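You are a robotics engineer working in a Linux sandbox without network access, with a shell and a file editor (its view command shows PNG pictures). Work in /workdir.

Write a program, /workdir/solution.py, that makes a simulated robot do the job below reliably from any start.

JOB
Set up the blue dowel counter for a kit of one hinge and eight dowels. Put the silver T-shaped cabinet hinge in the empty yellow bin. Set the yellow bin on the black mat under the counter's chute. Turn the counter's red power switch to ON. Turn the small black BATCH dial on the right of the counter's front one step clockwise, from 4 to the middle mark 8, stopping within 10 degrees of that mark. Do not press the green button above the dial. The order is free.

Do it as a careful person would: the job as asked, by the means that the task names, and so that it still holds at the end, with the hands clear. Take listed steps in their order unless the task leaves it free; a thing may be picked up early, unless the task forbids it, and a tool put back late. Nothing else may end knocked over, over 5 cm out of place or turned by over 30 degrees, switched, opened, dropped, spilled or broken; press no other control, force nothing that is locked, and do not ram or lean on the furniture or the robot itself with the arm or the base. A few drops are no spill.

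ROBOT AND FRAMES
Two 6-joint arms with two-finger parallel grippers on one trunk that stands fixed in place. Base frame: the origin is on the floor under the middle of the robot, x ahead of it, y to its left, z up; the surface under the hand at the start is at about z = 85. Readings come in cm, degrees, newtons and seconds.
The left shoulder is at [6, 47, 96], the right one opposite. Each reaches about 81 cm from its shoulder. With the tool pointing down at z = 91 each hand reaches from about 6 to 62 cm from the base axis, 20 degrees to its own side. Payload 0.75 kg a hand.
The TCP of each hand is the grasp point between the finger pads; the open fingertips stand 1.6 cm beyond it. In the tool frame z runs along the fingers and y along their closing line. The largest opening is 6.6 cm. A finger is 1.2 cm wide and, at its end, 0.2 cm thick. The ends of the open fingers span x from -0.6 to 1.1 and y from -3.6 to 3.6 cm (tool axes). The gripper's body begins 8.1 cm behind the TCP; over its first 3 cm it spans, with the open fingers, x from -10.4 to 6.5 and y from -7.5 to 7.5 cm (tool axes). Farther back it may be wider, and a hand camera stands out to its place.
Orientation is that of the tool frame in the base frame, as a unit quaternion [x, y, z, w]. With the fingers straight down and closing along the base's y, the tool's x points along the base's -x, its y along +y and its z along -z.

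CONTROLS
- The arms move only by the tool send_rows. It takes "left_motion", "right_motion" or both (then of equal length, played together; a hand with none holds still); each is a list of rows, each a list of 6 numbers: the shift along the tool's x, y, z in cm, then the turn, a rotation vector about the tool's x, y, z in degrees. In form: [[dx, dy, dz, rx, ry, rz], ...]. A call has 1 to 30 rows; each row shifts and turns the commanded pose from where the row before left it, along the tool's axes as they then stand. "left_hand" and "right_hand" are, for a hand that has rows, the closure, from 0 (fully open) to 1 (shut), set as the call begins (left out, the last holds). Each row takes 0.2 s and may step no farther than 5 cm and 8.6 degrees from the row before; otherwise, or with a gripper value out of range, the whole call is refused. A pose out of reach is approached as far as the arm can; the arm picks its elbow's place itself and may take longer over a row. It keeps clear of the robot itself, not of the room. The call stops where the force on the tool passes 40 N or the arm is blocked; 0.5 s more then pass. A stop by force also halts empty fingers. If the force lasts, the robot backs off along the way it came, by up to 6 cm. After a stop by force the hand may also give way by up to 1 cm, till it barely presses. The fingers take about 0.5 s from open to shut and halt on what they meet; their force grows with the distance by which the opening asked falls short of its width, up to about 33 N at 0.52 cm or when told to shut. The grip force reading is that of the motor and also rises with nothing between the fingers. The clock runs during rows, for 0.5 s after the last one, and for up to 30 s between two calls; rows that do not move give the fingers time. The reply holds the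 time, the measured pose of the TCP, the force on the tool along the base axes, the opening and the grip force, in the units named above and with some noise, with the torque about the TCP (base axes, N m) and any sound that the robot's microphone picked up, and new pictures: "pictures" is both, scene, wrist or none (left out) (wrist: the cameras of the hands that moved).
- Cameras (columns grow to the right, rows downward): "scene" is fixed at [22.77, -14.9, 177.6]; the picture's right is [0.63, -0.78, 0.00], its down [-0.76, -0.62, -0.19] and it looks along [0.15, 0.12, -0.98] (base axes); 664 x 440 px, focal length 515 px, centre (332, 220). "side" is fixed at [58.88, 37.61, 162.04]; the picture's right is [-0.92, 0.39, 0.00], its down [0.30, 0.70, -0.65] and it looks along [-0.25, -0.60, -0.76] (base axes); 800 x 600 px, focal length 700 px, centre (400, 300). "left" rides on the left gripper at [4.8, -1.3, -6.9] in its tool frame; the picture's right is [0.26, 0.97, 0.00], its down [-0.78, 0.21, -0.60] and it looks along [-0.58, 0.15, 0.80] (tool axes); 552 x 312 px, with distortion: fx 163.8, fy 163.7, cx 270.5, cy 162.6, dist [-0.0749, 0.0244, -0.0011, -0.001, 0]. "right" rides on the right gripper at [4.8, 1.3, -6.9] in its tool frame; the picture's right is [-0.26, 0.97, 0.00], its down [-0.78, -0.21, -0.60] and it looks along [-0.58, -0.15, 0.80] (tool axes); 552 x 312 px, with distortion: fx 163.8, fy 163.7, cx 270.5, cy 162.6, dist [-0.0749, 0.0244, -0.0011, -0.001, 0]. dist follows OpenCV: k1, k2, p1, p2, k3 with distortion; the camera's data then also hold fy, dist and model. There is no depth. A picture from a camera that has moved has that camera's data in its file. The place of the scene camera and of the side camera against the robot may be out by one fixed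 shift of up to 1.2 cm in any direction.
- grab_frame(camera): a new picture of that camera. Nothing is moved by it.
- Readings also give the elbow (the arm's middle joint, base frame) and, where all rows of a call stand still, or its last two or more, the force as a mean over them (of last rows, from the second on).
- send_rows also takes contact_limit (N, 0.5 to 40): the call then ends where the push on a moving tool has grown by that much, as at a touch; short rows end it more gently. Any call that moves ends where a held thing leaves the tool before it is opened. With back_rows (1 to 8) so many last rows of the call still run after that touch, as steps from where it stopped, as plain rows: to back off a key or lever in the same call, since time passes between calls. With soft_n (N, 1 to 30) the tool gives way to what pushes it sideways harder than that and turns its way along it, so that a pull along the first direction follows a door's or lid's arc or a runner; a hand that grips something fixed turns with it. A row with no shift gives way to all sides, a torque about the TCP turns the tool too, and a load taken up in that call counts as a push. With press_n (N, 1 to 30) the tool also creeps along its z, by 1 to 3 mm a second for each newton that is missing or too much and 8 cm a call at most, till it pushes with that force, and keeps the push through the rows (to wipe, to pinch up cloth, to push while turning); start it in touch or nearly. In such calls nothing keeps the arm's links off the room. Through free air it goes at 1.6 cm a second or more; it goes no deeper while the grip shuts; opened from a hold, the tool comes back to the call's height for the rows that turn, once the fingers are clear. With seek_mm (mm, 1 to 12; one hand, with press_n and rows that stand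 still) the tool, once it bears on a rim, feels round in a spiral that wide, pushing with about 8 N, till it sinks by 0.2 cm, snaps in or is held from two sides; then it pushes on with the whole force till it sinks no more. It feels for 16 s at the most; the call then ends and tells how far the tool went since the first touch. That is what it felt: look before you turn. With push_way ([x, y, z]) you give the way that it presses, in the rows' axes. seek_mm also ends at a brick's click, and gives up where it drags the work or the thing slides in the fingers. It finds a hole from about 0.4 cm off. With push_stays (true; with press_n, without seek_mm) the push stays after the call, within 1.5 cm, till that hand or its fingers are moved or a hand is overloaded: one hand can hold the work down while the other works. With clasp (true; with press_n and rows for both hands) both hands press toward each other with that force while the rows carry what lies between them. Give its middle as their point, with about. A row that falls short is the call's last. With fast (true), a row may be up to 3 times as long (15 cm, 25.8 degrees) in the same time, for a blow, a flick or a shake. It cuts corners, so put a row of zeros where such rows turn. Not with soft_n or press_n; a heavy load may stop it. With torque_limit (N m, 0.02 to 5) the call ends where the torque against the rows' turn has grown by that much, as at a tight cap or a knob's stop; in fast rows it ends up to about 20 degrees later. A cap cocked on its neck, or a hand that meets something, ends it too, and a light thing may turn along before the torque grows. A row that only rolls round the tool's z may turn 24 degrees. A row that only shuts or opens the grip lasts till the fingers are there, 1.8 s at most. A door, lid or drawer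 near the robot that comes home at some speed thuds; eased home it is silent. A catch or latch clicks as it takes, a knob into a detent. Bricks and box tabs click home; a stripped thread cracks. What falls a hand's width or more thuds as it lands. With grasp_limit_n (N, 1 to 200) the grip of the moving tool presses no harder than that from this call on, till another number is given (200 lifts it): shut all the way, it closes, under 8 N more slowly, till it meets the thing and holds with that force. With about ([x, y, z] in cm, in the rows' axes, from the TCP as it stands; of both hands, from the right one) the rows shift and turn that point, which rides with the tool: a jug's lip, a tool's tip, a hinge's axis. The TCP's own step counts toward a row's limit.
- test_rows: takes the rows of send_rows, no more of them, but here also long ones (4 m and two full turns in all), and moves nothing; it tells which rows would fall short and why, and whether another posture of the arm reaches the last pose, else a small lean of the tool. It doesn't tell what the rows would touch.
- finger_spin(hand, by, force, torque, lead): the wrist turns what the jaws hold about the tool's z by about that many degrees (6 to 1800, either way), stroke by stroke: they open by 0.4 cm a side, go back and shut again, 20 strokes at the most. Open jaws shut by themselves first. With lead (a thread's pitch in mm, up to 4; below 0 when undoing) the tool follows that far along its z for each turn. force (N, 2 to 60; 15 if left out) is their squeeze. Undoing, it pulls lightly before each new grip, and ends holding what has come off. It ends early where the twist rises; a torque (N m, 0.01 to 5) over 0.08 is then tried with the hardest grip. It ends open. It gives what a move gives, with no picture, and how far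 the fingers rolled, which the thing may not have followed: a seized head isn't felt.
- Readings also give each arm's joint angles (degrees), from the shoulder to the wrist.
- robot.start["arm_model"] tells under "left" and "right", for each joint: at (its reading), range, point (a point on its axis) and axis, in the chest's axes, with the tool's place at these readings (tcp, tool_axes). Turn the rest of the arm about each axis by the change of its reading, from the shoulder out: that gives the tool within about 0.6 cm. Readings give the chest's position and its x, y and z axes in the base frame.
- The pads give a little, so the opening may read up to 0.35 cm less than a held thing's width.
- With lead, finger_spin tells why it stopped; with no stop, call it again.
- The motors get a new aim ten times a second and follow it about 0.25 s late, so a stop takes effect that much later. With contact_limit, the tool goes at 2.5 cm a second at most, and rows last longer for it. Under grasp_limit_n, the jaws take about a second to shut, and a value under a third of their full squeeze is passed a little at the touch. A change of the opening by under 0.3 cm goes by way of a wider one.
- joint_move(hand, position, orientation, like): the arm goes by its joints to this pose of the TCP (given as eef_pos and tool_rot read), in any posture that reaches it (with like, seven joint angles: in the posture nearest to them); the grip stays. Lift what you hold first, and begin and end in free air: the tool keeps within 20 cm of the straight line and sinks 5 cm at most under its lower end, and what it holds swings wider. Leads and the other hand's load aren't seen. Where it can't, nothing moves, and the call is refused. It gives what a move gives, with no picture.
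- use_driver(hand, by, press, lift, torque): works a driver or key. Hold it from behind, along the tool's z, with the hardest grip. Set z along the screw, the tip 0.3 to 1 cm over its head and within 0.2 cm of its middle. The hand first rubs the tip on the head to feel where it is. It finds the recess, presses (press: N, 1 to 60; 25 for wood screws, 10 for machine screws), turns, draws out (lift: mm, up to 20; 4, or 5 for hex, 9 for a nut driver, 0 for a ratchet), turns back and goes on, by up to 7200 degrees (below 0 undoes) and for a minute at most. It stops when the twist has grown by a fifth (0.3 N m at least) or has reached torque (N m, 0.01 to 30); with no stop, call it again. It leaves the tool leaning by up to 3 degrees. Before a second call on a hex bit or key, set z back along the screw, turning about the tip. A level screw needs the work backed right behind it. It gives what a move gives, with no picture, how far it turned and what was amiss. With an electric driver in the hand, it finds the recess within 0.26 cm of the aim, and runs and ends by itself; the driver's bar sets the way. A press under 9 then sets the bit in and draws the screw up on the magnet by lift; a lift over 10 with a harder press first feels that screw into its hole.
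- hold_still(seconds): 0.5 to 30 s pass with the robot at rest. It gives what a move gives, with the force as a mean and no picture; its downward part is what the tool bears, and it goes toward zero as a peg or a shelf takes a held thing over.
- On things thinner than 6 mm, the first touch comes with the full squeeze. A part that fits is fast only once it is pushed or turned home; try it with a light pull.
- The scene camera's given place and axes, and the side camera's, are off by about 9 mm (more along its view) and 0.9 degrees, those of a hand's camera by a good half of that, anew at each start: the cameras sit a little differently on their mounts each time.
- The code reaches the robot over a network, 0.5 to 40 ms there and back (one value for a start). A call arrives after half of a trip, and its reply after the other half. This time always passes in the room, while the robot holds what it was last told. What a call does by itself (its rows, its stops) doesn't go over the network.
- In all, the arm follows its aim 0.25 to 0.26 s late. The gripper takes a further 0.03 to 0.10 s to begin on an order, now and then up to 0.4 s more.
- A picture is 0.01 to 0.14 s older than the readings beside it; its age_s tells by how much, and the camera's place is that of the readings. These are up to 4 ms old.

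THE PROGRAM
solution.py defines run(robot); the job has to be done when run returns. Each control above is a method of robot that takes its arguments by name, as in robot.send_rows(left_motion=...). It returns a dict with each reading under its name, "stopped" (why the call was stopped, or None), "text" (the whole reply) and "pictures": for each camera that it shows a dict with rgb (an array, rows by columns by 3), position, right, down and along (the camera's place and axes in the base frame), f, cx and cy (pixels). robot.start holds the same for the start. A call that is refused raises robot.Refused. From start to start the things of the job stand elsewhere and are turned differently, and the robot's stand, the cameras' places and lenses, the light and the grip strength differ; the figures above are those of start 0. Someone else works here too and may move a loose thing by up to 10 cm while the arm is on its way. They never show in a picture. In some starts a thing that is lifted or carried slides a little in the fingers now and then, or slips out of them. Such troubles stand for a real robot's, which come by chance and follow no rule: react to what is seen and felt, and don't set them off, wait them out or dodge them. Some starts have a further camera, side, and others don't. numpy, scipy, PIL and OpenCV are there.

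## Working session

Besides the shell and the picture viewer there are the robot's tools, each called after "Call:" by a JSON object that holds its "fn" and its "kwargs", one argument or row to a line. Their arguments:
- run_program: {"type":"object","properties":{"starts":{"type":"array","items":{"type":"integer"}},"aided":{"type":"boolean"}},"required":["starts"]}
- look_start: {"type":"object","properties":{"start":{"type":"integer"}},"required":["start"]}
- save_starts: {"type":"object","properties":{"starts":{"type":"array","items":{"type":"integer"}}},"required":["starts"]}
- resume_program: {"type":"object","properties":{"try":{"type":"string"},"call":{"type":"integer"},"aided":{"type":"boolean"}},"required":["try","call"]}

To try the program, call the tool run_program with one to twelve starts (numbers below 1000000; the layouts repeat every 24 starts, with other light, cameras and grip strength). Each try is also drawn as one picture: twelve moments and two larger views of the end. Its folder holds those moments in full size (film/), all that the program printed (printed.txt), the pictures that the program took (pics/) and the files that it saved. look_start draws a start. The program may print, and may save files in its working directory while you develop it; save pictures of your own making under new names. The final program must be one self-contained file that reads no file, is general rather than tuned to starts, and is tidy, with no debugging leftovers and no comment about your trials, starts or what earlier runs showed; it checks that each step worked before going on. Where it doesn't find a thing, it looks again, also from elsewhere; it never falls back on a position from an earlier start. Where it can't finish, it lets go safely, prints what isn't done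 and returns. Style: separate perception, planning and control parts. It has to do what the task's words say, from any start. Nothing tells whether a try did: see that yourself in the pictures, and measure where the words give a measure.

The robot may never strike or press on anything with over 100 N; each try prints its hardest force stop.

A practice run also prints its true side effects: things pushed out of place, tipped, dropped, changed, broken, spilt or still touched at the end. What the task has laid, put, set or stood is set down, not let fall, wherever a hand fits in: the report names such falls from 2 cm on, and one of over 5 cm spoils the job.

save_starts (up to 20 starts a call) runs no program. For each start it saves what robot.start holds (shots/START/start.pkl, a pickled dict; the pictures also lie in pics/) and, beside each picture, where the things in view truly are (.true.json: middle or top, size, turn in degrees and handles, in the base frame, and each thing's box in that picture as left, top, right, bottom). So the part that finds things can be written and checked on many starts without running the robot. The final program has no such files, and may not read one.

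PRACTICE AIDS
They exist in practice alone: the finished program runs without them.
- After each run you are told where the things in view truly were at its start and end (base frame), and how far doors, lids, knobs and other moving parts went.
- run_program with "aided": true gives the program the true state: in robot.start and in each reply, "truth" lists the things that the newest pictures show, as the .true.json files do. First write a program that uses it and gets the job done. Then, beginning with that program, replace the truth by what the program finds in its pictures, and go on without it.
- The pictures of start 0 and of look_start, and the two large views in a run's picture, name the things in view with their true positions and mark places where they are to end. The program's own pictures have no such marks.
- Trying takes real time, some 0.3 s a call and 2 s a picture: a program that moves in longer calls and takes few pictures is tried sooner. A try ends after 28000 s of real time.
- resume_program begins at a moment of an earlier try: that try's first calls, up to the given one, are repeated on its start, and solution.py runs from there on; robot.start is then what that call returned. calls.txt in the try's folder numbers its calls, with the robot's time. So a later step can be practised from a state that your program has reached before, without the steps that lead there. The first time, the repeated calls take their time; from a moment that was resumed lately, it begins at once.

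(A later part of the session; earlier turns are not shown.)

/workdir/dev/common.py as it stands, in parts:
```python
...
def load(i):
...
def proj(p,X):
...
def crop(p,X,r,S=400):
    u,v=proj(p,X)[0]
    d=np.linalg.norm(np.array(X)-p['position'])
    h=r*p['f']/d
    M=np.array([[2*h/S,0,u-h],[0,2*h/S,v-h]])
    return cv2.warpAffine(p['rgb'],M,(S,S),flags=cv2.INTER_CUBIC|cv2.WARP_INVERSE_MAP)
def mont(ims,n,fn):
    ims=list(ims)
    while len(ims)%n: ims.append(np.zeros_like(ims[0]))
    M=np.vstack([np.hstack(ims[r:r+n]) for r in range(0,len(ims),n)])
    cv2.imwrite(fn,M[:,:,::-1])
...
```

Call:
{"fn": "run_program", "kwargs": {
  "starts": [1],
  "aided": true
}}

```text
start 1: the program ran to its end; ended at 47 s after 46 calls; force stops 0; side effects: none; picture: runs/003_start1/film.png
truly, at the start (base frame, cm): cup hinge middle [44.3, -10.0, 86.5], turned -32.0 degrees; counting bin middle [43.9, 20.5, 87.5], turned -102.0 degrees; dowel counter mat top [44.8, -5.0, 85.8], turned -90.0 degrees; dowel counter power switch middle [54.5, 6.5, 99.0], turned to 0.0 degrees (shut 0.0, open 90.0); dowel counter batch dial middle [54.5, -16.5, 99.0], turned to 0.0 degrees (shut 0.0, open 120.0); cup hinge cup middle [39.8, -7.3, 86.5], turned to -0.0 degrees (shut 0.0, open 100.0); dowel counter count button middle [54.8, -18.0, 107.5], slid to -0.0 (shut 0.0, open 0.5); kit a bag middle [41.8, -37.0, 85.2]; angle bracket middle [37.2, 40.0, 86.8], turned -147.0 degrees; angle bracket middle [44.2, 42.3, 86.8], turned -115.0 degrees
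truly, at the end (base frame, cm): cup hinge middle [44.3, -10.0, 86.5], turned -32.0 degrees; counting bin middle [43.9, 20.5, 87.5], turned -102.0 degrees; dowel counter mat top [44.8, -5.0, 85.8], turned -90.0 degrees; dowel counter power switch middle [54.5, 6.5, 99.0], turned to 0.0 degrees (shut 0.0, open 90.0); dowel counter batch dial middle [54.5, -16.5, 99.0], turned to 0.0 degrees (shut 0.0, open 120.0); counting scale article dial middle [38.6, 61.0, 93.8], turned to 0.0 degrees (shut 0.0, open 120.0); angle bracket middle [37.2, 40.0, 86.8], turned -147.0 degrees; angle bracket middle [39.9, 44.1, 86.8], turned 25.0 degrees; angle bracket middle [44.2, 42.3, 86.8], turned -115.0 degrees; kit a bag middle [41.8, -37.0, 85.2]; counting scale tare button middle [38.8, 80.0, 93.5], slid to -0.0 (shut 0.0, open 0.5); sealer arm middle [57.8, -68.8, 102.6], turned to -0.0 degrees (shut 0.0, open 24.0); scale pan middle [55.8, 70.0, 94.6], slid to -0.0 (shut -0.3, open 1.4); dowel counter count button middle [54.8, -18.0, 107.5], slid to -0.0 (shut 0.0, open 0.5)
truly, parts that move: dowel counter power switch turns from 0 (shut) to 90 (open) degrees: 0 at the start, 0 to 0 on the way, 0 at the end; dowel counter batch dial turns from 0 (shut) to 120 (open) degrees: 0 at the start, 0 to 0 on the way, 0 at the end; cup hinge cup turns from 0 (shut) to 100 (open) degrees: -0 at the start, -0 to -0 on the way, -0 at the end; dowel counter count button slides from 0 (shut) to 5 (open) mm: -0 at the start, -0 to -0 on the way, -0 at the end; counting scale article dial turns from 0 (shut) to 120 (open) degrees: 0 at the start, 0 to 0 on the way, 0 at the end; counting scale tare button slides from 0 (shut) to 5 (open) mm: -0 at the start, -0 to -0 on the way, -0 at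 the end; scale pan slides from -3 (shut) to 14 (open) mm: -0 at the start, -0 to -0 on the way, -0 at the end; sealer arm turns from 0 (shut) to 24 (open) degrees: -0 at the start, -0 to -0 on the way, -0 at the end
-0.28 -0.53] [-0.7  0.6 -0.1] F [-6.8, -8.5, 3.3] M [0.01, -0.27, -0.3] gap 6.6 0.0 q [60.0, 20.5, 0.0, 120.5, 66.3, -71.1, -35.9] None {}
29 pic right 
30 mv right t 34.5 cmd [ 43.8 -16.5  99. ] err [-0.15 -0.15 -0.54] [-0.5  0.6 -0.2] F [-6.6, -7.3, 2.5] M [-0.02, -0.29, -0.12] gap 6.6 0.1 q [59.8, 20.8, 0.0, 120.1, 66.3, -71.1, -95.8] None {}
31 pic right 
32 pic side 
33 pic scene 
34 mv right t 35.7 cmd [ 48.8 -16.5  99. ] err [-0.34 -0.19 -0.63] [-0.3  0.9 -0.3] F [-8.1, -8.1, 3.5] M [0.08, -0.24, -0.29] gap 6.6 0.1 q [53.5, 24.2, 0.0, 113.7, 62.1, -66.0, -96.7] None {}
35 pic right 
36 mv right t 36.6 cmd [ 48.8 -16.5  99. ] err [-0.14 -0.11 -0.51] [-0.6  0.4  0.2] F [-7.8, -6.5, 3.9] M [0.07, -0.26, -0.35] gap 3.3 0.1 q [53.2, 24.3, 0.0, 113.6, 61.2, -65.9, -96.7] None {}
37 pic right 
38 mv right t 37.5 cmd [ 48.8 -16.5  99. ] err [-0.13 -0.11 -0.6 ] [-0.6  0.7  0.1] F [-7.6, -7.9, 3.5] M [0.0, -0.33, -0.12] gap 0.0 25.9 q [53.2, 24.3, 0.0, 113.5, 61.4, -65.7, -96.8] None {}
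39 pic right 
t: 37.5
left_eef_pos: [24.22, 50.0, 114.54]
left_tool_rot: [0.001, 1.0, -0.004, -0.01]
left_force: [2.5, 0.1, -1.9]
left_mean force: [3.04, 0.0, -2.28]
left_moment: [-0.02, -0.19, -0.06]
left_finger_gap: 6.6
left_grip_force: 0.1
left_joint angles: [-9.6, -29.5, 0.0, 101.1, 0.3, 109.6, -9.7]
left_elbow: [-3.48, 45.38, 125.0]
right_eef_pos: [48.67, -16.61, 98.4]
right_tool_rot: [-0.36, 0.614, -0.354, 0.607]
right_force: [-7.6, -7.9, 3.5]
right_mean force: [-7.05, -7.58, 3.12]
right_moment: [0.0, -0.33, -0.12]
right_finger_gap: 0.0
right_grip_force: 25.9
right_joint angles: [53.2, 24.3, 0.0, 113.5, 61.4, -65.7, -96.8]
right_elbow: [16.6, -32.81, 120.9]
right joints allow a turn about the tool's z of: [270.0, -70.0]
chest position: [-0.02, 0.01, 96.0]
chest axes: [[1.0, 0.0, 0.0], [0.0, 1.0, 0.0], [0.0, 0.0, 1.0]]
40 mv right t 40.0 cmd [ 48.8 -16.5  99. ] err [-0.11 -0.08 -0.64] [-0.7  0.6  0.1] F [-2.5, -0.8, 4.9] M [0.01, 0.11, -0.02] gap 6.6 0.0 q [53.2, 24.4, 0.0, 113.5, 61.3, -65.6, -36.9] None {}
41 pic right 
42 pic side 
43 pic scene 
44 mv right t 42.2 cmd [ 35.8 -16.5 105. ] err [ 0.29  0.21 -1.34] [-1.5  0.8  0.1] F [6.0, 12.4, -5.7] M [-0.03, 0.24, 0.35] gap 6.6 0.0 q [71.7, 9.1, 0.0, 124.7, 77.7, -76.2, -46.6] None {}
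  want q [ -9.5 -30.3   0.  100.7   0.  109.7  -9.5]
45 jm right t 46.6 cmd [ 24. -50. 115.] err [ 0.27  0.   -0.67] [0.2 1.3 0.3] F [1.1, 0.4, -9.2] M [0.01, -0.37, -0.02] gap 6.6 0.0 q [-9.3, -29.5, 0.0, 101.5, 0.0, 109.3, -9.7] None {}
```

```bash
cd /workdir/runs/003_start1 && ls . pics | head -30; grep -E "^[0-9]+ (mv|jm)|want" printed.txt | cut -c1-230 | head -22; sed -n 1,60p printed.txt | grep -vE "^[0-9]+ (mv|jm)|want" | cut -c1-300; cd /workdir/dev; python3 -c "
from common import *
L=pickle.load(open('../runs/003_start1/log.pkl','rb'))
ims=[]
for i,e in enumerate(L):
    if e['tag']=='pic' and e['h'] in('left','right'):
        im=e['reply']['pictures'][e['h']]['rgb'].copy(); cv2.putText(im,str(i),(5,20),0,.6,(255,0,0),2); ims.append(im)
mont(ims,3,'m0.jpg')
"
```

```text
.:
calls.txt
film
film.png
log.pkl
pics
printed.txt
solution.py

pics:
000_left.json
000_left.png
000_right.json
000_right.png
000_scene.json
000_scene.png
000_side.json
000_side.png
007_scene.json
007_scene.png
009_left.json
009_left.png
012_left.json
012_left.png
014_left.json
014_left.png
015_side.json
015_side.png
016_scene.json
016_scene.png
  want q [ -9.5 -30.3   0.  100.7   0.  109.7  -9.5]
0 jm left t 2.1 cmd [ 24.  50. 115.] err [ 0.33 -0.07 -0.22] [-0.1  0.8  0.2] F [8.8, -0.2, 9.5] M [-0.02, 0.04, 0.0] gap 6.6 0.0 q [-9.1, -29.4, 0.0, 100.5, 0.0, 109.7, -9.0] None {}
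1 mv left t 2.8 cmd [ 24.  50. 115.] err [ 0.27 -0.02 -0.26] [-0.2  0.9  0.2] F [8.9, -0.2, 9.3] M [-0.04, 0.15, 0.05] gap 6.6 0.2 q [-9.3, -29.5, 0.0, 100.7, 0.0, 109.7, -9.1] None {}
2 mv left t 3.5 cmd [ 24.  50. 115.] err [ 0.26 -0.02 -0.27] [-0.2  0.9  0.2] F [7.9, 0.2, 8.8] M [-0.03, 0.15, 0.04] gap 6.6 0.0 q [-9.3, -29.5, 0.0, 100.7, 0.0, 109.7, -9.1] None {}
3 mv left t 4.3 cmd [ 24.  50. 115.] err [ 0.25 -0.02 -0.28] [-0.2  0.9  0.2] F [7.8, 0.1, 8.5] M [-0.06, 0.13, 0.01] gap 6.6 0.2 q [-9.3, -29.5, 0.0, 100.7, 0.0, 109.7, -9.1] None {}
  want q [ -9.5 -30.3   0.  100.7   0.  109.7  -9.5]
4 jm right t 6.3 cmd [ 24. -50. 115.] err [ 0.43 -0.03 -0.28] [-0.1  0.7  0.1] F [7.7, 0.7, 6.6] M [-0.17, -0.37, -0.07] gap 6.6 0.1 q [-9.1, -29.3, 0.0, 100.6, -0.2, 109.5, -9.4] None {}
  want q [ 76.4  21.8   0.  101.8  82.4 -78.7 -55.6]
6 jm left t 10.7 cmd [ 35.8   6.5 105. ] err [ 0.13  0.01 -0.48] [0.5 0.3 0. ] F [0.4, 5.5, 3.3] M [-0.04, 0.13, -0.42] gap 6.6 0.2 q [76.2, 22.3, 0.0, 101.9, 82.5, -78.4, -55.6] None {}
8 mv left t 12.2 cmd [43.8  6.5 99. ] err [-0.3   0.25 -0.77] [1.2 0.6 0.4] F [-7.3, 12.6, 3.7] M [0.04, -0.14, 0.39] gap 6.6 0.2 q [66.5, 32.8, 0.0, 97.8, 75.0, -72.2, -48.5] None {}
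10 mv left t 14.4 cmd [43.8  6.5 99. ] err [-0.13  0.11 -0.82] [ 1.2  0.7 -0. ] F [-3.0, 4.7, 2.5] M [0.01, -0.04, 0.11] gap 6.6 0.0 q [66.3, 32.9, 0.0, 97.7, 74.7, -71.8, -3.4] None {}
14 mv left t 15.6 cmd [48.8  6.5 99. ] err [-0.22  0.27 -0.94] [0.6 0.9 0.3] F [-9.6, 12.9, 3.1] M [-0.13, -0.16, 0.35] gap 6.6 0.1 q [60.7, 36.1, 0.0, 91.6, 72.0, -66.8, -4.5] None {}
16 mv left t 16.5 cmd [48.8  6.5 99. ] err [-0.1   0.16 -0.94] [ 0.7  0.8 -0.1] F [-6.2, 11.8, 3.7] M [-0.05, 0.4, -0.25] gap 3.3 0.0 q [60.6, 36.2, 0.0, 91.5, 71.6, -66.4, -4.4] None {}
18 mv left t 17.4 cmd [48.8  6.5 99. ] err [-0.09  0.15 -0.94] [ 0.7  0.8 -0.1] F [-4.9, 5.6, 2.7] M [-0.01, -0.16, 0.12] gap 0.0 25.6 q [60.6, 36.2, 0.0, 91.5, 71.6, -66.4, -4.4] None {}
20 mv left t 19.6 cmd [48.8  6.5 99. ] err [-0.07  0.16 -0.97] [0.6 0.8 0.1] F [-6.6, 12.4, 2.6] M [-0.03, 0.13, -0.22] gap 6.6 0.0 q [60.6, 36.3, 0.0, 91.3, 71.8, -66.5, -49.4] None {}
24 mv left t 21.7 cmd [ 35.8   6.5 105. ] err [ 0.22 -0.43 -1.86] [1.6 0.8 0. ] F [4.7, -15.0, -5.9] M [-0.01, 0.17, -0.36] gap 6.6 0.0 q [76.2, 24.2, 0.0, 101.4, 82.5, -78.3, -55.4] None {}
  want q [ -9.5 -30.3   0.  100.7   0.  109.7  -9.5]
25 jm left t 26.1 cmd [ 24.  50. 115.] err [ 0.27 -0.05 -0.69] [-0.6  1.4 -0.3] F [1.2, -2.3, -8.0] M [-0.04, -0.43, -0.07] gap 6.6 0.0 q [-9.5, -29.4, 0.0, 101.5, 0.3, 109.4, -9.7] None {}
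  want q [ 72.2   7.2   0.  124.6  77.9 -76.8 -46.7]
26 jm right t 30.4 cmd [ 35.8 -16.5 105. ] err [ 0.1  0.  -0.2] [0.1 0.6 0.1] F [2.8, 2.7, 4.1] M [0.03, 0.19, 0.38] gap 6.6 0.1 q [72.0, 7.2, 0.0, 124.6, 78.2, -76.1, -46.9] None {}
28 mv right t 32.0 cmd [ 43.8 -16.5  99. ] err [-0.33 -0.28 -0.53] [-0.7  0.6 -0.1] F [-6.8, -8.5, 3.3] M [0.01, -0.27, -0.3] gap 6.6 0.0 q [60.0, 20.5, 0.0, 120.5, 66.3, -71.1, -35.9] None {}
30 mv right t 34.5 cmd [ 43.8 -16.5  99. ] err [-0.15 -0.15 -0.54] [-0.5  0.6 -0.2] F [-6.6, -7.3, 2.5] M [-0.02, -0.29, -0.12] gap 6.6 0.1 q [59.8, 20.8, 0.0, 120.1, 66.3, -71.1, -95.8] None {}
<class 'list'>
t: 2.1
left_eef_pos: [24.33, 49.93, 114.78]
left_tool_rot: [-0.002, 1.0, -0.001, -0.007]
left_force: [8.8, -0.2, 9.5]
left_moment: [-0.02, 0.04, 0.0]
left_finger_gap: 6.6
left_grip_force: 0.0
left_joint angles: [-9.1, -29.4, 0.0, 100.5, 0.0, 109.7, -9.0]
left_elbow: [-3.4, 45.51, 125.11]
right_eef_pos: [27.22, -10.04, 109.39]
right_tool_rot: [0.001, 1.0, -0.004, -0.003]
right_force: [2.6, 4.4, 4.6]
right_moment: [-0.15, 0.14, 0.03]
right_finger_gap: 6.6
right_grip_force: 0.1
right_joint angles: [60.1, 14.8, 0.0, 63.9, 0.0, 101.9, 60.2]
right_elbow: [12.7, -35.41, 123.49]
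chest position: [-0.02, 0.01, 96.0]
chest axes: [[1.0, 0.0, 0.0], [0.0, 1.0, 0.0], [0.0, 0.0, 1.0]]
5 pic scene 
taken
7 pic left 
9 pic left 
11 pic left 
12 pic side 
13 pic scene 
15 pic left 
17 pic left 
19 pic left 
t: 17.4
left_eef_pos: [48.71, 6.65, 98.06]
left_tool_rot: [-0.268, 0.66, -0.265, 0.65]
left_force: [-4.9, 5.6, 2.7]
left_mean force: [-5.06, 8.24, 2.7]
left_moment: [-0.01, -0.16, 0.12]
left_finger_gap: 0.0
left_grip_force: 25.6
left_joint angles: [60.6, 36.2, 0.0, 91.5, 71.6, -66.4, -4.4]
left_elbow: [17.09, 27.41, 116.7]
right_eef_pos: [24.24, -50.05, 114.64]
right_tool_rot: [0.0, 1.0, 0.0, -0.008]
right_force: [5.4, -0.1, 2.7]
right_mean force: [5.69, 0.11, 2.61]
right_moment: [-0.11, -0.2, 0.0]
right_finger_gap: 6.6
```

View /workdir/dev/m0.jpg

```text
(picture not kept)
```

```bash
cd /workdir/dev; python3 -c "
from common import *
L=pickle.load(open('../runs/003_start1/log.pkl','rb'))
from scipy.spatial.transform import Rotation as Rot
ims=[]
for i in (7,17,19,27,37,39):
    e=L[i];h=e['h'];p=e['reply']['pictures'][h]
    P=np.array(e['last'][h+'_eef_pos']);R=Rot.from_quat(e['last'][h+'_tool_rot']).as_matrix(); g=e['last'][h+'_finger_gap']
    print(i,(R.T@(p['position']-P)).round(2),(R.T@p['along']).round(3),(R.T@p['right']).round(3),list(e['reply'].keys()))
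    im=(255*(p['rgb']/255.)**0.6).astype(np.uint8)[100:312,130:410]
    im=cv2.resize(im,None,fx=2.25,fy=2.25,interpolation=cv2.INTER_CUBIC)
    for s in(-1,1):
        for x in(-.6,.6):
            u,v=(proj(p,P+R@[x,s*g/2,1.6])[0]-[130,100]+.5)*2.25
            cv2.circle(im,(int(u),int(v)),2,(255,0,0),-1)
    ims.append(im)
mont(ims,3,'m0.jpg')
ims=[]
for i in (12,13,22,23,42,43):
    e=L[i];h='left' if i<30 else 'right';p=e['reply']['pictures'][e['h']]
    P=np.array(e['last'][h+'_eef_pos']);R=Rot.from_quat(e['last'][h+'_tool_rot']).as_matrix()
    ims.append((255*(crop(p,P+R@[-2,0,-8],17,500)/255.)**0.6).astype(np.uint8))
mont(ims,3,'m1.jpg')
"
```

```text
7 [ 4.77 -1.23 -6.88] [-0.575  0.153  0.803] [ 0.256  0.967 -0.001] ['stopped', 'text', 'taken', 'truth', 'pictures']
17 [ 4.77 -1.25 -6.86] [-0.576  0.154  0.803] [ 0.256  0.967 -0.001] ['stopped', 'text', 'taken', 'truth', 'pictures']
19 [ 4.77 -1.25 -6.86] [-0.577  0.153  0.802] [ 0.256  0.967 -0.001] ['stopped', 'text', 'taken', 'truth', 'pictures']
27 [ 4.79  1.19 -6.89] [-0.577 -0.152  0.803] [-0.256  0.967 -0.001] ['stopped', 'text', 'taken', 'truth', 'pictures']
37 [ 4.85  1.23 -6.91] [-0.576 -0.151  0.803] [-0.257  0.967 -0.002] ['stopped', 'text', 'taken', 'truth', 'pictures']
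39 [ 4.84  1.22 -6.87] [-0.577 -0.153  0.802] [-0.256  0.967 -0.   ] ['stopped', 'text', 'taken', 'truth', 'pictures']
```

View /workdir/dev/m0.jpg

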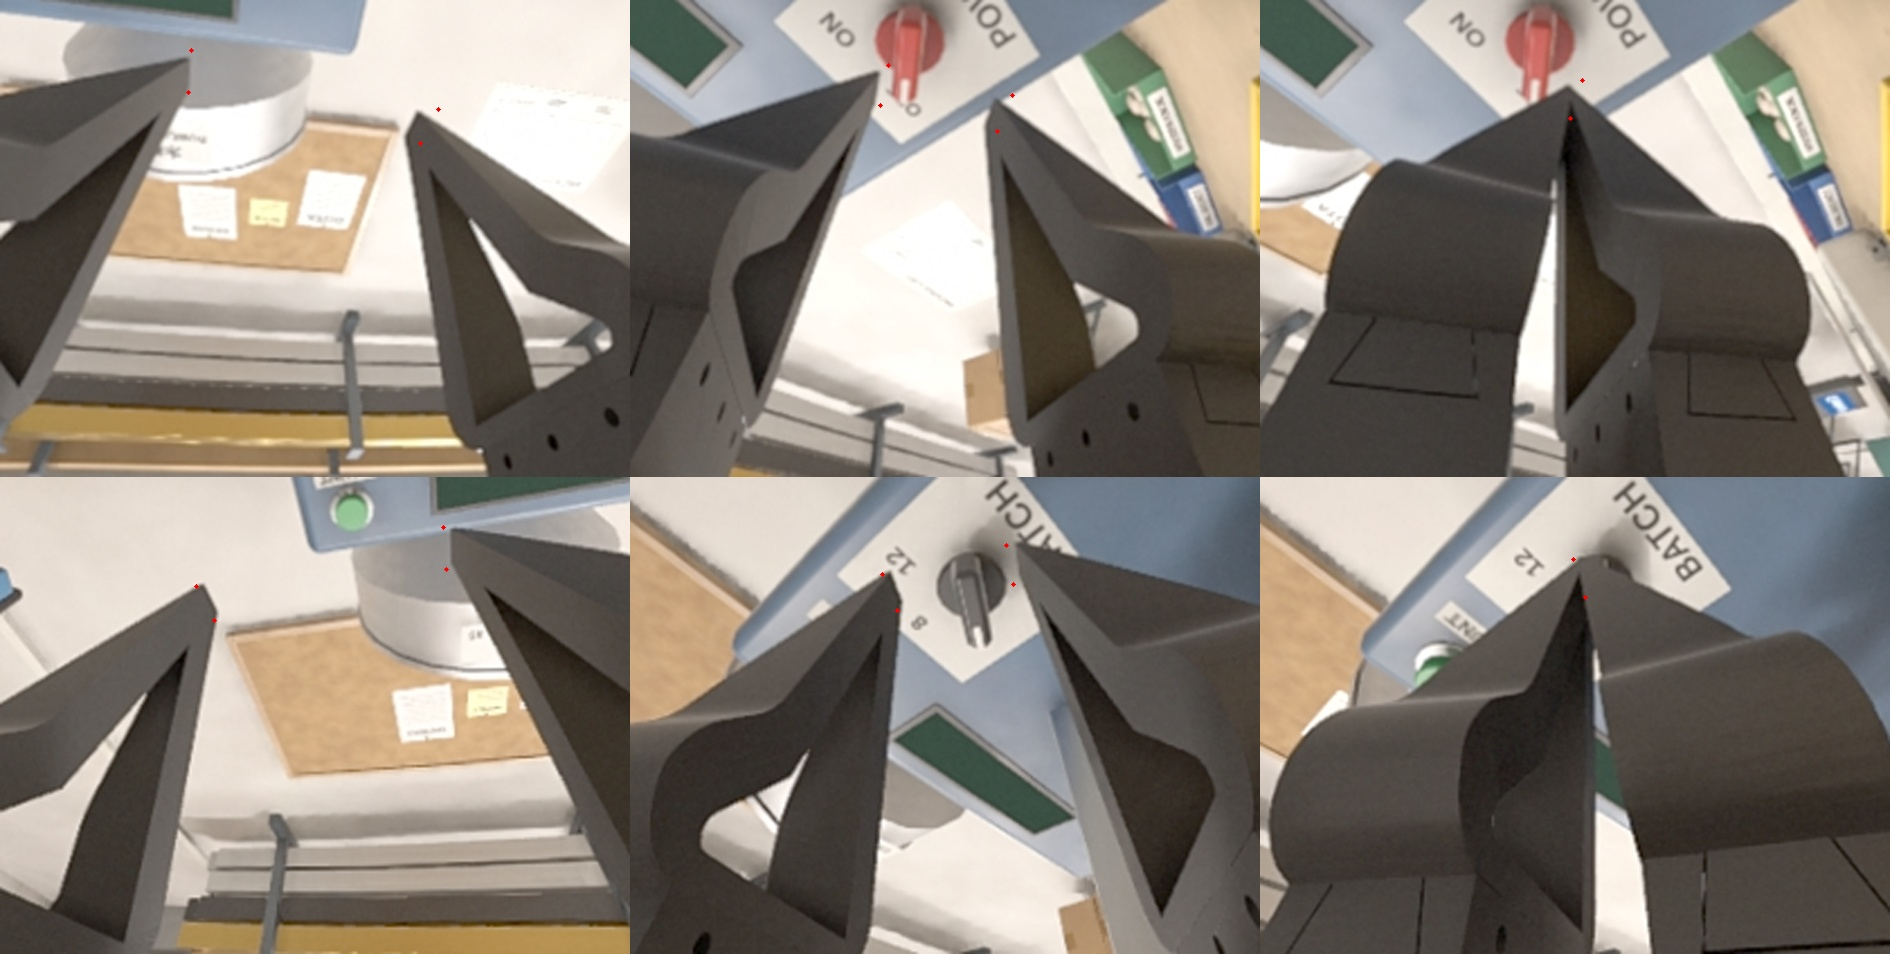

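View /workdir/dev/m1.jpg

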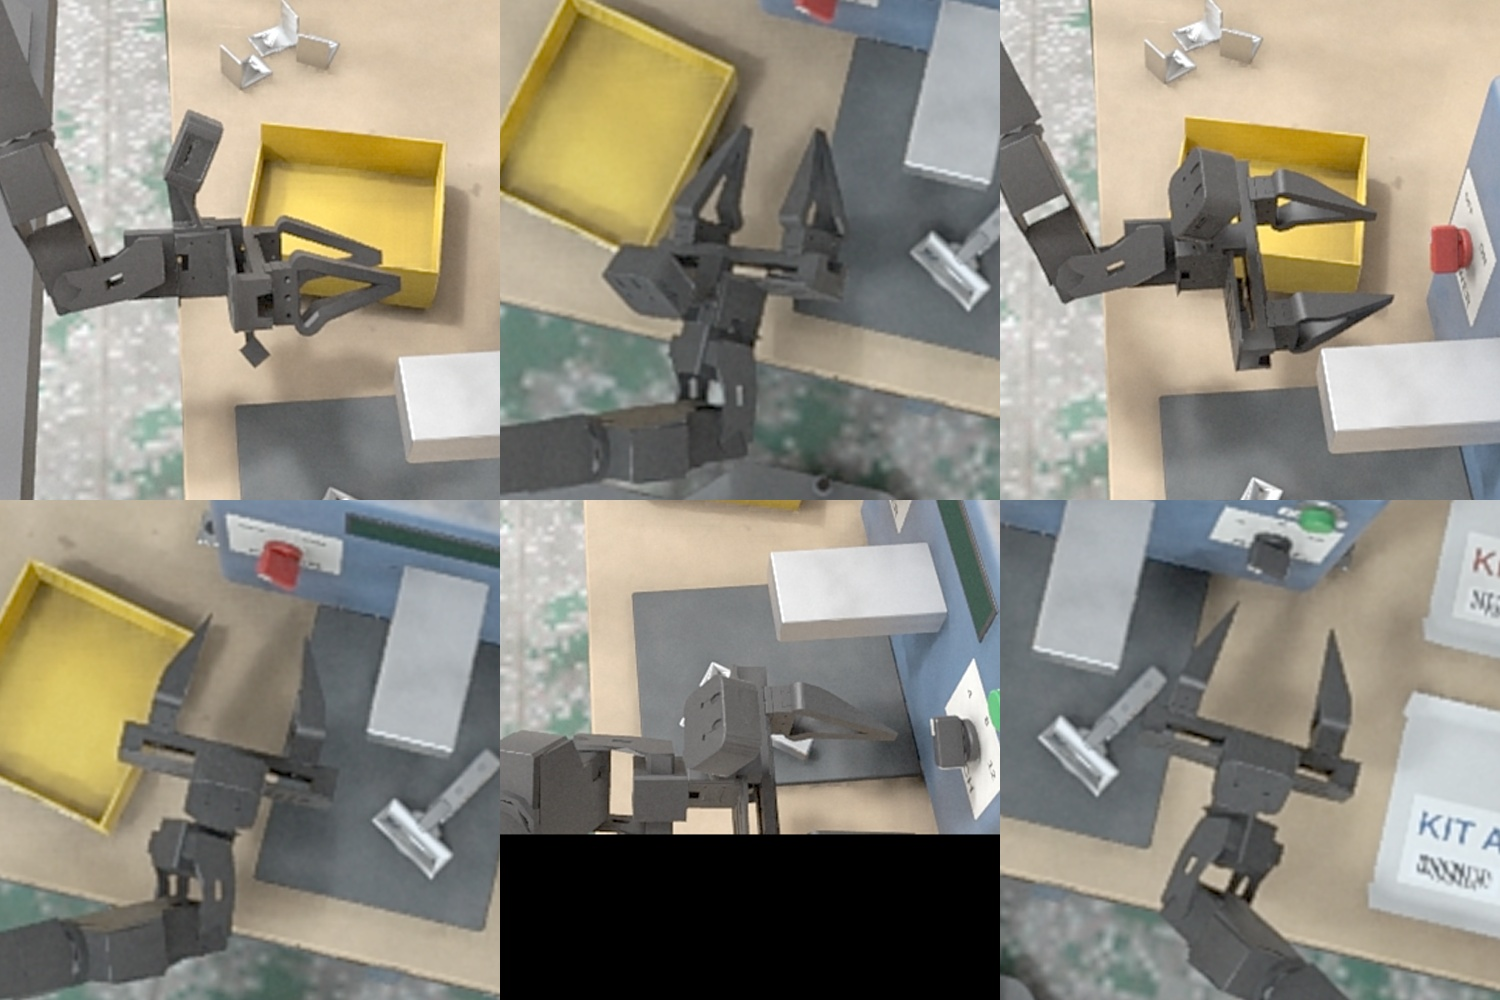

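```bash
mkdir -p /workdir/dev/src && cd /workdir/dev/src && cat > 10_geometry.py <<'E'
"""Set up the dowel counter: hinge in the bin, bin on the mat, power ON, batch 8.

Lengths are in cm, angles in degrees and poses are 4 x 4 matrices. Unless said
otherwise they are in the counter's frame: the origin lies on the bench under
the middle of the counter's front, x points into the counter and z up.
"""
import itertools
from collections import namedtuple

import cv2
import numpy as np
from scipy import ndimage
from scipy.spatial.transform import Rotation


# ------------------------------------------------------------------ geometry

def frame(position=(0, 0, 0), turn=(0, 0, 0)):
    """Pose from a position and a rotation vector."""
    pose = np.eye(4)
    pose[:3, :3] = cv2.Rodrigues(np.radians(np.array(turn, float)))[0]
    pose[:3, 3] = position
    return pose


def turn_of(pose):
    return Rotation.from_matrix(pose[:3, :3]).as_rotvec(degrees=True)


def yaw_of(pose):
    return np.degrees(np.arctan2(pose[1, 0], pose[0, 0]))


def inverse(pose):
    return np.linalg.inv(pose)


def apply(pose, points):
    return np.asarray(points, float) @ pose[:3, :3].T + pose[:3, 3]


def shifted(pose, shift):
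    return frame(shift) @ pose


def wrapped(angle, period=360.0):
    return (angle + period / 2) % period - period / 2


def norm(vectors):
    return np.linalg.norm(vectors, axis=-1)


def separation(a, b):
    """Distance and angle between two poses."""
    return norm(a[:3, 3] - b[:3, 3]), norm(turn_of(inverse(a) @ b))


def between(a, b, step, swing):
    """Evenly spaced poses after a, up to and with b."""
    distance, angle = separation(a, b)
    count = max(1, int(np.ceil(max(distance / step, angle / swing))))
    shift, turn = b[:3, 3] - a[:3, 3], turn_of(inverse(a) @ b)
    return [shifted(a @ frame(turn=turn * k / count), shift * k / count) for k in range(1, count + 1)]


class Box:
    """A block with bounds in its own frame. Its tone is how warm it looks; NaN if that is unknown."""

    def __init__(self, x, y, z, tone=np.nan, pose=None):
        self.bounds = np.array([x, y, z], float)
        self.tone = tone
        self.pose = np.eye(4) if pose is None else pose

    def placed(self, pose):
        return Box(*self.bounds, self.tone, pose @ self.pose)

    def blind(self, margin):
        """A grown copy that only hides what lies behind it."""
        return Box(*(self.bounds + [-margin, margin]), np.nan, self.pose)

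    def local(self, points):
        return (points - self.pose[:3, 3]) @ self.pose[:3, :3]

    def distance(self, points):
        """Signed distance of points from the surface."""
        beyond = np.abs(self.local(points) - self.bounds.mean(1)) - np.ptp(self.bounds, axis=1) / 2
        return norm(np.maximum(beyond, 0)) + np.minimum(beyond.max(-1), 0)

    def hit(self, origin, rays):
        """How far rays travel before they enter the block; infinite where they miss it."""
        slope = 1 / (rays @ self.pose[:3, :3] + 1e-12)
        low, high = (self.bounds.T - self.local(origin))[:, None] * slope
        enter, leave = np.minimum(low, high).max(-1), np.maximum(low, high).min(-1)
        return np.where((enter <= leave) & (enter > 0), enter, np.inf)

    def edges(self, spacing):
        """Points along the twelve edges, and the edges' directions there."""
        points, directions = [], []
        for axis in range(3):
            ticks = list(self.bounds)
            count = max(1, int(np.ptp(ticks[axis]) / spacing))
            ticks[axis] = np.linspace(*ticks[axis], 2 * count + 1)[1::2]
            points += itertools.product(*ticks)
            directions += [self.pose[:3, axis]] * 4 * count
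        return apply(self.pose, points), np.array(directions)

    def skin(self, spacing):
        """Points that cover the surface."""
        ticks = [np.linspace(low, high, int(np.ceil((high - low) / spacing)) + 1) for low, high in self.bounds]
        points = np.array(list(itertools.product(*ticks)))
        return apply(self.pose, points[(points[..., None] == self.bounds).any((1, 2))])


def place(boxes, pose):
    return [box.placed(pose) for box in boxes]


def blind(boxes, margin):
    return [box.blind(margin) for box in boxes]


def cast(origin, rays, boxes):
    """Distance to the first block that each ray meets, and that block's tone."""
    hits = np.array([box.hit(origin, rays) for box in boxes])
    distance, tones = hits.min(0), np.array([box.tone for box in boxes])
    return distance, np.where(np.isfinite(distance), tones[hits.argmin(0)], np.nan)


E
cat > 30_view.py <<'E'
# ---------------------------------------------------------------- perception

Fit = namedtuple("Fit", "pose support count spread")


class View:
    """A picture and its camera. The pose starts as the one given, in the base frame."""

    def __init__(self, picture):
        self.rgb = np.asarray(picture["rgb"], np.float32)
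        axes = np.column_stack([picture["right"], picture["down"], picture["along"]])
        self.given = frame(picture["position"], turn_of(axes))
        self.pose = self.given
        self.focal = np.array([picture["f"], picture.get("fy", picture["f"])])
        self.centre = np.array([picture["cx"], picture["cy"]]) - 0.5
        self.lens = np.zeros(5) if picture.get("dist") is None else np.array(picture["dist"], float)
        self.size = np.array(self.rgb.shape[1::-1])
        red, _, blue = cv2.split(cv2.GaussianBlur(self.rgb, (0, 0), 0.7))
        self.warmth = (red - blue) / (red + blue + 20)
        self.grey = self.rgb.mean(-1)

    @property
    def eye(self):
        return self.pose[:3, 3]

    def project(self, points):
        """Pixels of points; far outside the picture for those that are behind the camera."""
        local = (np.asarray(points, float) - self.eye) @ self.pose[:3, :3]
        x, y = np.moveaxis(np.clip(local[..., :2] / np.maximum(local[..., 2:], 1e-6), -5, 5), -1, 0)
        k1, k2, p1, p2, k3 = self.lens
        r2 = x * x + y * y
        gain = 1 + r2 * (k1 + r2 * (k2 + r2 * k3))
        bent = [x * gain + 2 * p1 * x * y + p2 * (r2 + 2 * x * x), y * gain + p1 * (r2 + 2 * y * y) + 2 * p2 * x * y]
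        return np.stack(bent, -1) * self.focal + self.centre

    def shows(self, pixels, border=2):
        return ((pixels >= border) & (pixels <= self.size - 1 - border)).all(-1)

    def rays(self, points):
        """Unit vectors from the camera to points, and the points' distances."""
        distance = norm(points - self.eye)
        return (points - self.eye) / distance[..., None], distance

    def sees(self, points, boxes):
        """Which points are in the picture and not behind any of the blocks."""
        rays, distance = self.rays(points)
        return self.shows(self.project(points)) & (cast(self.eye, rays, boxes)[0] > distance - 0.15)


def sample(image, pixels):
    return ndimage.map_coordinates(image, [pixels[..., 1], pixels[..., 0]], order=1, mode="nearest")


def outline(view, boxes, others, spacing=0.5):
    """Visible points of the blocks' edges where the tone changes.

    Their directions along the edges are such that the warmer side lies on the right in the picture.
    """
    points, along = map(np.concatenate, zip(*[box.edges(spacing) for box in boxes]))
    world = boxes + others
    rays, _ = view.rays(points)
    across = np.cross(rays, along)
    slant = norm(across)
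    across *= 0.02 / (slant[:, None] + 1e-9)
    right, left = (cast(view.eye, view.rays(points + side * across)[0], world)[1] for side in (1, -1))
    keep = view.sees(points, world) & (slant > 0.2) & (np.abs(np.nan_to_num(right - left)) > 0.1)
    return points[keep], along[keep] * np.sign(right - left)[keep, None]


def nearest_edges(view, image, points, along, reach, contrast):
    """Search across an outline for the place where the image rises; gives pixels, normals, offsets, found."""
    pixels = view.project(points)
    tangent = view.project(points + 0.02 * along) - pixels
    normals = tangent[:, ::-1] * [-1, 1] / (norm(tangent)[:, None] + 1e-12)
    steps = np.arange(-reach - 1.5, reach + 1.6, 0.5)
    profile = sample(image, pixels[:, None] + normals[:, None] * steps[:, None])
    slope = 2 * ndimage.gaussian_filter1d(profile, 1.6, axis=1, order=1, mode="nearest")
    before, here, after = slope[:, :-2], slope[:, 1:-1], slope[:, 2:]
    peak = (here >= before) & (here > after) & (here > contrast)
    merit = peak * np.minimum(here, 4 * contrast) / (1 + (steps[1:-1] / reach) ** 2)
    best = np.arange(len(points)), merit.argmax(1)
    bend = np.minimum(before[best] + after[best] - 2 * here[best], -1e-6)
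    offsets = steps[1:-1][best[1]] + np.clip(0.25 * (before[best] - after[best]) / bend, -0.5, 0.5)
    return pixels, normals, offsets, peak[best] & view.shows(pixels)


def fit_outline(sights, guess, start, doubt, reaches, contrast=4.0):
    """Move a body till its outlines lie on the edges of the pictures.

    sights(pose) lists (view, image, points, along) for the body at that pose. The fit sets out from start; doubt
    tells how far the body may be from guess, along and about each of its own axes.
    """
    doubt = np.maximum(np.array(doubt, float), 1e-3)
    pose = start
    for reach in reaches:
        shifts, slopes, count = [np.zeros(0)], [np.zeros((0, 6))], 0
        for view, image, points, along in sights(pose):
            pixels, normals, offsets, found = nearest_edges(view, image, points, along, reach, contrast)
            local = apply(inverse(pose), points)
            nudged = [view.project(apply(pose @ frame(d[:3], d[3:]), local)) for d in 0.01 * np.eye(6)]
            slopes.append((100 * ((np.array(nudged) - pixels) * normals).sum(-1)).T[found])
            shifts.append(offsets[found])
            count += len(points)
        shifts, slopes = np.concatenate(shifts), np.concatenate(slopes)
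        drift = inverse(guess) @ pose
        drift, step = np.r_[drift[:3, 3], turn_of(drift)], np.zeros(6)
        for scale in np.geomspace(reach, max(0.5, reach / 6), 6):
            weight = 0.5 / (1 + ((shifts - slopes @ step) / scale) ** 2) ** 2
            stiffness = (slopes.T * weight) @ slopes + np.diag(doubt ** -2)
            step = np.linalg.solve(stiffness, (slopes.T * weight) @ shifts - drift / doubt ** 2)
        pose = pose @ frame(step[:3], step[3:])
    agree = int((np.abs(shifts - slopes @ step) < 1.3).sum())
    return Fit(pose, agree / max(count, 1), agree, np.sqrt(np.diag(np.linalg.inv(stiffness))))


E
cd .. && cat > calib.py <<'E'
from common import *
exec(open('src/10_geometry.py').read()); exec(open('src/30_view.py').read())
BLUE,GREY,WOOD=-0.3,0,0.22
BENCH=Box((-22,60),(-200,200),(-5,0),WOOD)
BODY=Box((0.05,36),(-17,17),(0,25),BLUE)
names=['p1','p2','disp','mat','chute']
B=[Box((0,0.1),(7.4,15.6),(10.3,18.5),GREY),Box((0,0.1),(-15.6,-7.4),(10.3,18.5),GREY),Box((-0.1,0.1),(-7.5,7.5),(20.3,24.5),GREY),Box((-20,-2),(-8,8),(0,.8),GREY),Box((-11.5,0.1),(-3,3),(13.5,16.5),GREY)]
KN=[Box((-3.2,0),(y-1.8,y+1.8),(12.2,15.8)) for y in(-11.5,11.5)]+[Box((-2,0),(-16,-10),(19,24.5))]
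OTH=[BENCH,BODY]+KN
def register(v,guess,start,doubt,reaches,extra=[]):
    im=v.rgb[...,0]-v.rgb[...,2]
    def sights(pose):
        # body = world seen from the camera at guess
        v.pose=guess@inverse(pose)@guess
        p,a=outline(v,B,OTH+extra)
        M=guess@inverse(v.pose); v.pose=guess
        return [(v,im,apply(M,p),a@M[:3,:3].T)]
    f=fit_outline(sights,guess,guess@inverse(start)@guess,doubt,reaches)
    v.pose=guess@inverse(f.pose)@guess
    return f
if __name__=='__main__':
    V=[]
    for i in range(40):
        s,T=load(i); m=T['dowel counter mat']['top']; C=frame([m[0]+11,m[1],85])
        for c in('scene','side'):
            v=View(s['pictures'][c]); g=inverse(C)@v.given
            f=register(v,g,g,[1,1,1.5,.7,.7,.7],[14,10,6,4,3]); V.append((v,g))
    for it in range(5):
        n=6*len(B); H=np.zeros((n,n)); b=np.zeros(n); sup=[]
        for v,g in V:
            f=register(v,g,v.pose,[1,1,1.5,.7,.7,.7],[5,3]); sup.append(f.support)
            im=v.rgb[...,0]-v.rgb[...,2]
            J=[];r=[]
            for k,box in enumerate(B):
                p,a=outline(v,[box],[x for x in B if x is not box]+OTH)
                if not len(p): continue
                px,nr,off,fo=nearest_edges(v,im,p,a,5 if it<3 else 2,4)
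                Jk=np.zeros((len(p),n+6))
                for ax in range(3):
                    d=((v.project(p+0.01*np.eye(3)[ax])-px)*nr).sum(1)*100
                    for e in range(2): Jk[:,6*k+2*ax+e]=d*(abs(p[:,ax]-box.bounds[ax,e])<1e-6)
                P0=v.pose
                for j,d in enumerate(0.01*np.eye(6)):
                    v.pose=P0@frame(d[:3],d[3:]); Jk[:,n+j]=((v.project(p)-px)*nr).sum(1)*100
                v.pose=P0; J.append(Jk[fo]); r.append(off[fo])
            J=np.concatenate(J); r=np.concatenate(r); w=1/(1+(r/(2 if it<3 else .7))**2)**2
            A=(J.T*w)@J; y=(J.T*w)@r; dr=inverse(g)@v.pose; dr=np.r_[dr[:3,3],turn_of(dr)]; D=np.array([1,1,1.5,.7,.7,.7])**-2
            A[n:,n:]+=np.diag(D); y[n:]-=D*dr
            K=A[:n,n:]@np.linalg.inv(A[n:,n:]); H+=A[:n,:n]-K@A[n:,:n]; b+=y[:n]-K@y[n:]
        pr=np.ones(n)*2; pr[18:24]=1e6
        d=np.linalg.solve(H+np.diag(pr),b)
        for k,box in enumerate(B): box.bounds+=d[6*k:6*k+6].reshape(3,2)
        for box in B[:3]+B[4:]: box.bounds[0,1]=max(box.bounds[0,1],box.bounds[0,0]+0.02)
        BODY.bounds[0,0]=max(B[0].bounds[0,0],B[1].bounds[0,0],B[2].bounds[0,0])+0.02
        print(it,np.round(np.percentile(sup,[5,25,50,75]),2))
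    for nme,box in zip(names,B): print(nme,box.bounds.round(2).tolist())
    E=np.array([np.r_[(inverse(g)@v.pose)[:3,3],turn_of(inverse(g)@v.pose)] for v,g in V]); print(E.mean(0).round(2),E.std(0).round(2))
    pickle.dump([v.pose for v,g in V],open('poses.pkl','wb'))
E
time python3 calib.py
```

```text
0 [0.31 0.38 0.43 0.47]
1 [0.36 0.51 0.58 0.62]
2 [0.32 0.67 0.72 0.76]
3 [0.33 0.73 0.79 0.82]
4 [0.34 0.71 0.78 0.81]
p1 [[0.48, 0.5], [6.82, 14.43], [9.63, 17.26]]
p2 [[0.4, 0.49], [-14.64, -7.15], [9.81, 17.2]]
disp [[0.36, 0.47], [-7.08, 6.79], [18.98, 22.9]]
mat [[-20.0, -2.0], [-8.01, 8.01], [-0.0, 0.8]]
chute [[-10.71, 0.47], [-2.88, 2.65], [12.58, 15.2]]
[-0.15  0.04  6.94 -0.03 -0.12  0.07] [1.   0.89 1.69 0.53 0.62 0.38]
real	0m15.053s
user	0m13.803s
sys	0m1.001s
```

```bash
cd /workdir/dev && sed -i 's/pr\[18:24\]=1e6/pr[22:24]=1e6/; s/Box((-20,-2),(-8,8),(0,.8),GREY)/Box((-21,-1),(-9,9),(0,.8),GREY)/; s/for it in range(5)/for it in range(8)/' calib.py && time python3 calib.py
```

```text
0 [0.42 0.52 0.6  0.71]
1 [0.37 0.67 0.78 0.87]
2 [0.33 0.8  0.85 0.9 ]
3 [0.34 0.79 0.85 0.91]
4 [0.35 0.81 0.86 0.91]
5 [0.58 0.81 0.86 0.91]
6 [0.58 0.82 0.86 0.91]
7 [0.58 0.82 0.86 0.92]
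p1 [[0.05, 0.07], [7.23, 15.35], [9.73, 17.99]]
p2 [[0.05, 0.07], [-15.77, -7.68], [9.77, 18.04]]
disp [[-0.0, 0.02], [-7.65, 7.2], [19.72, 24.2]]
mat [[-21.93, -0.42], [-9.14, 8.69], [0.0, 0.8]]
chute [[-11.94, 0.01], [-3.19, 2.76], [13.11, 15.89]]
[ 0.02  0.22 -0.12  0.12  0.01  0.03] [0.5  0.59 0.87 0.41 0.41 0.35]
real	0m22.078s
user	0m20.660s
sys	0m0.724s
```

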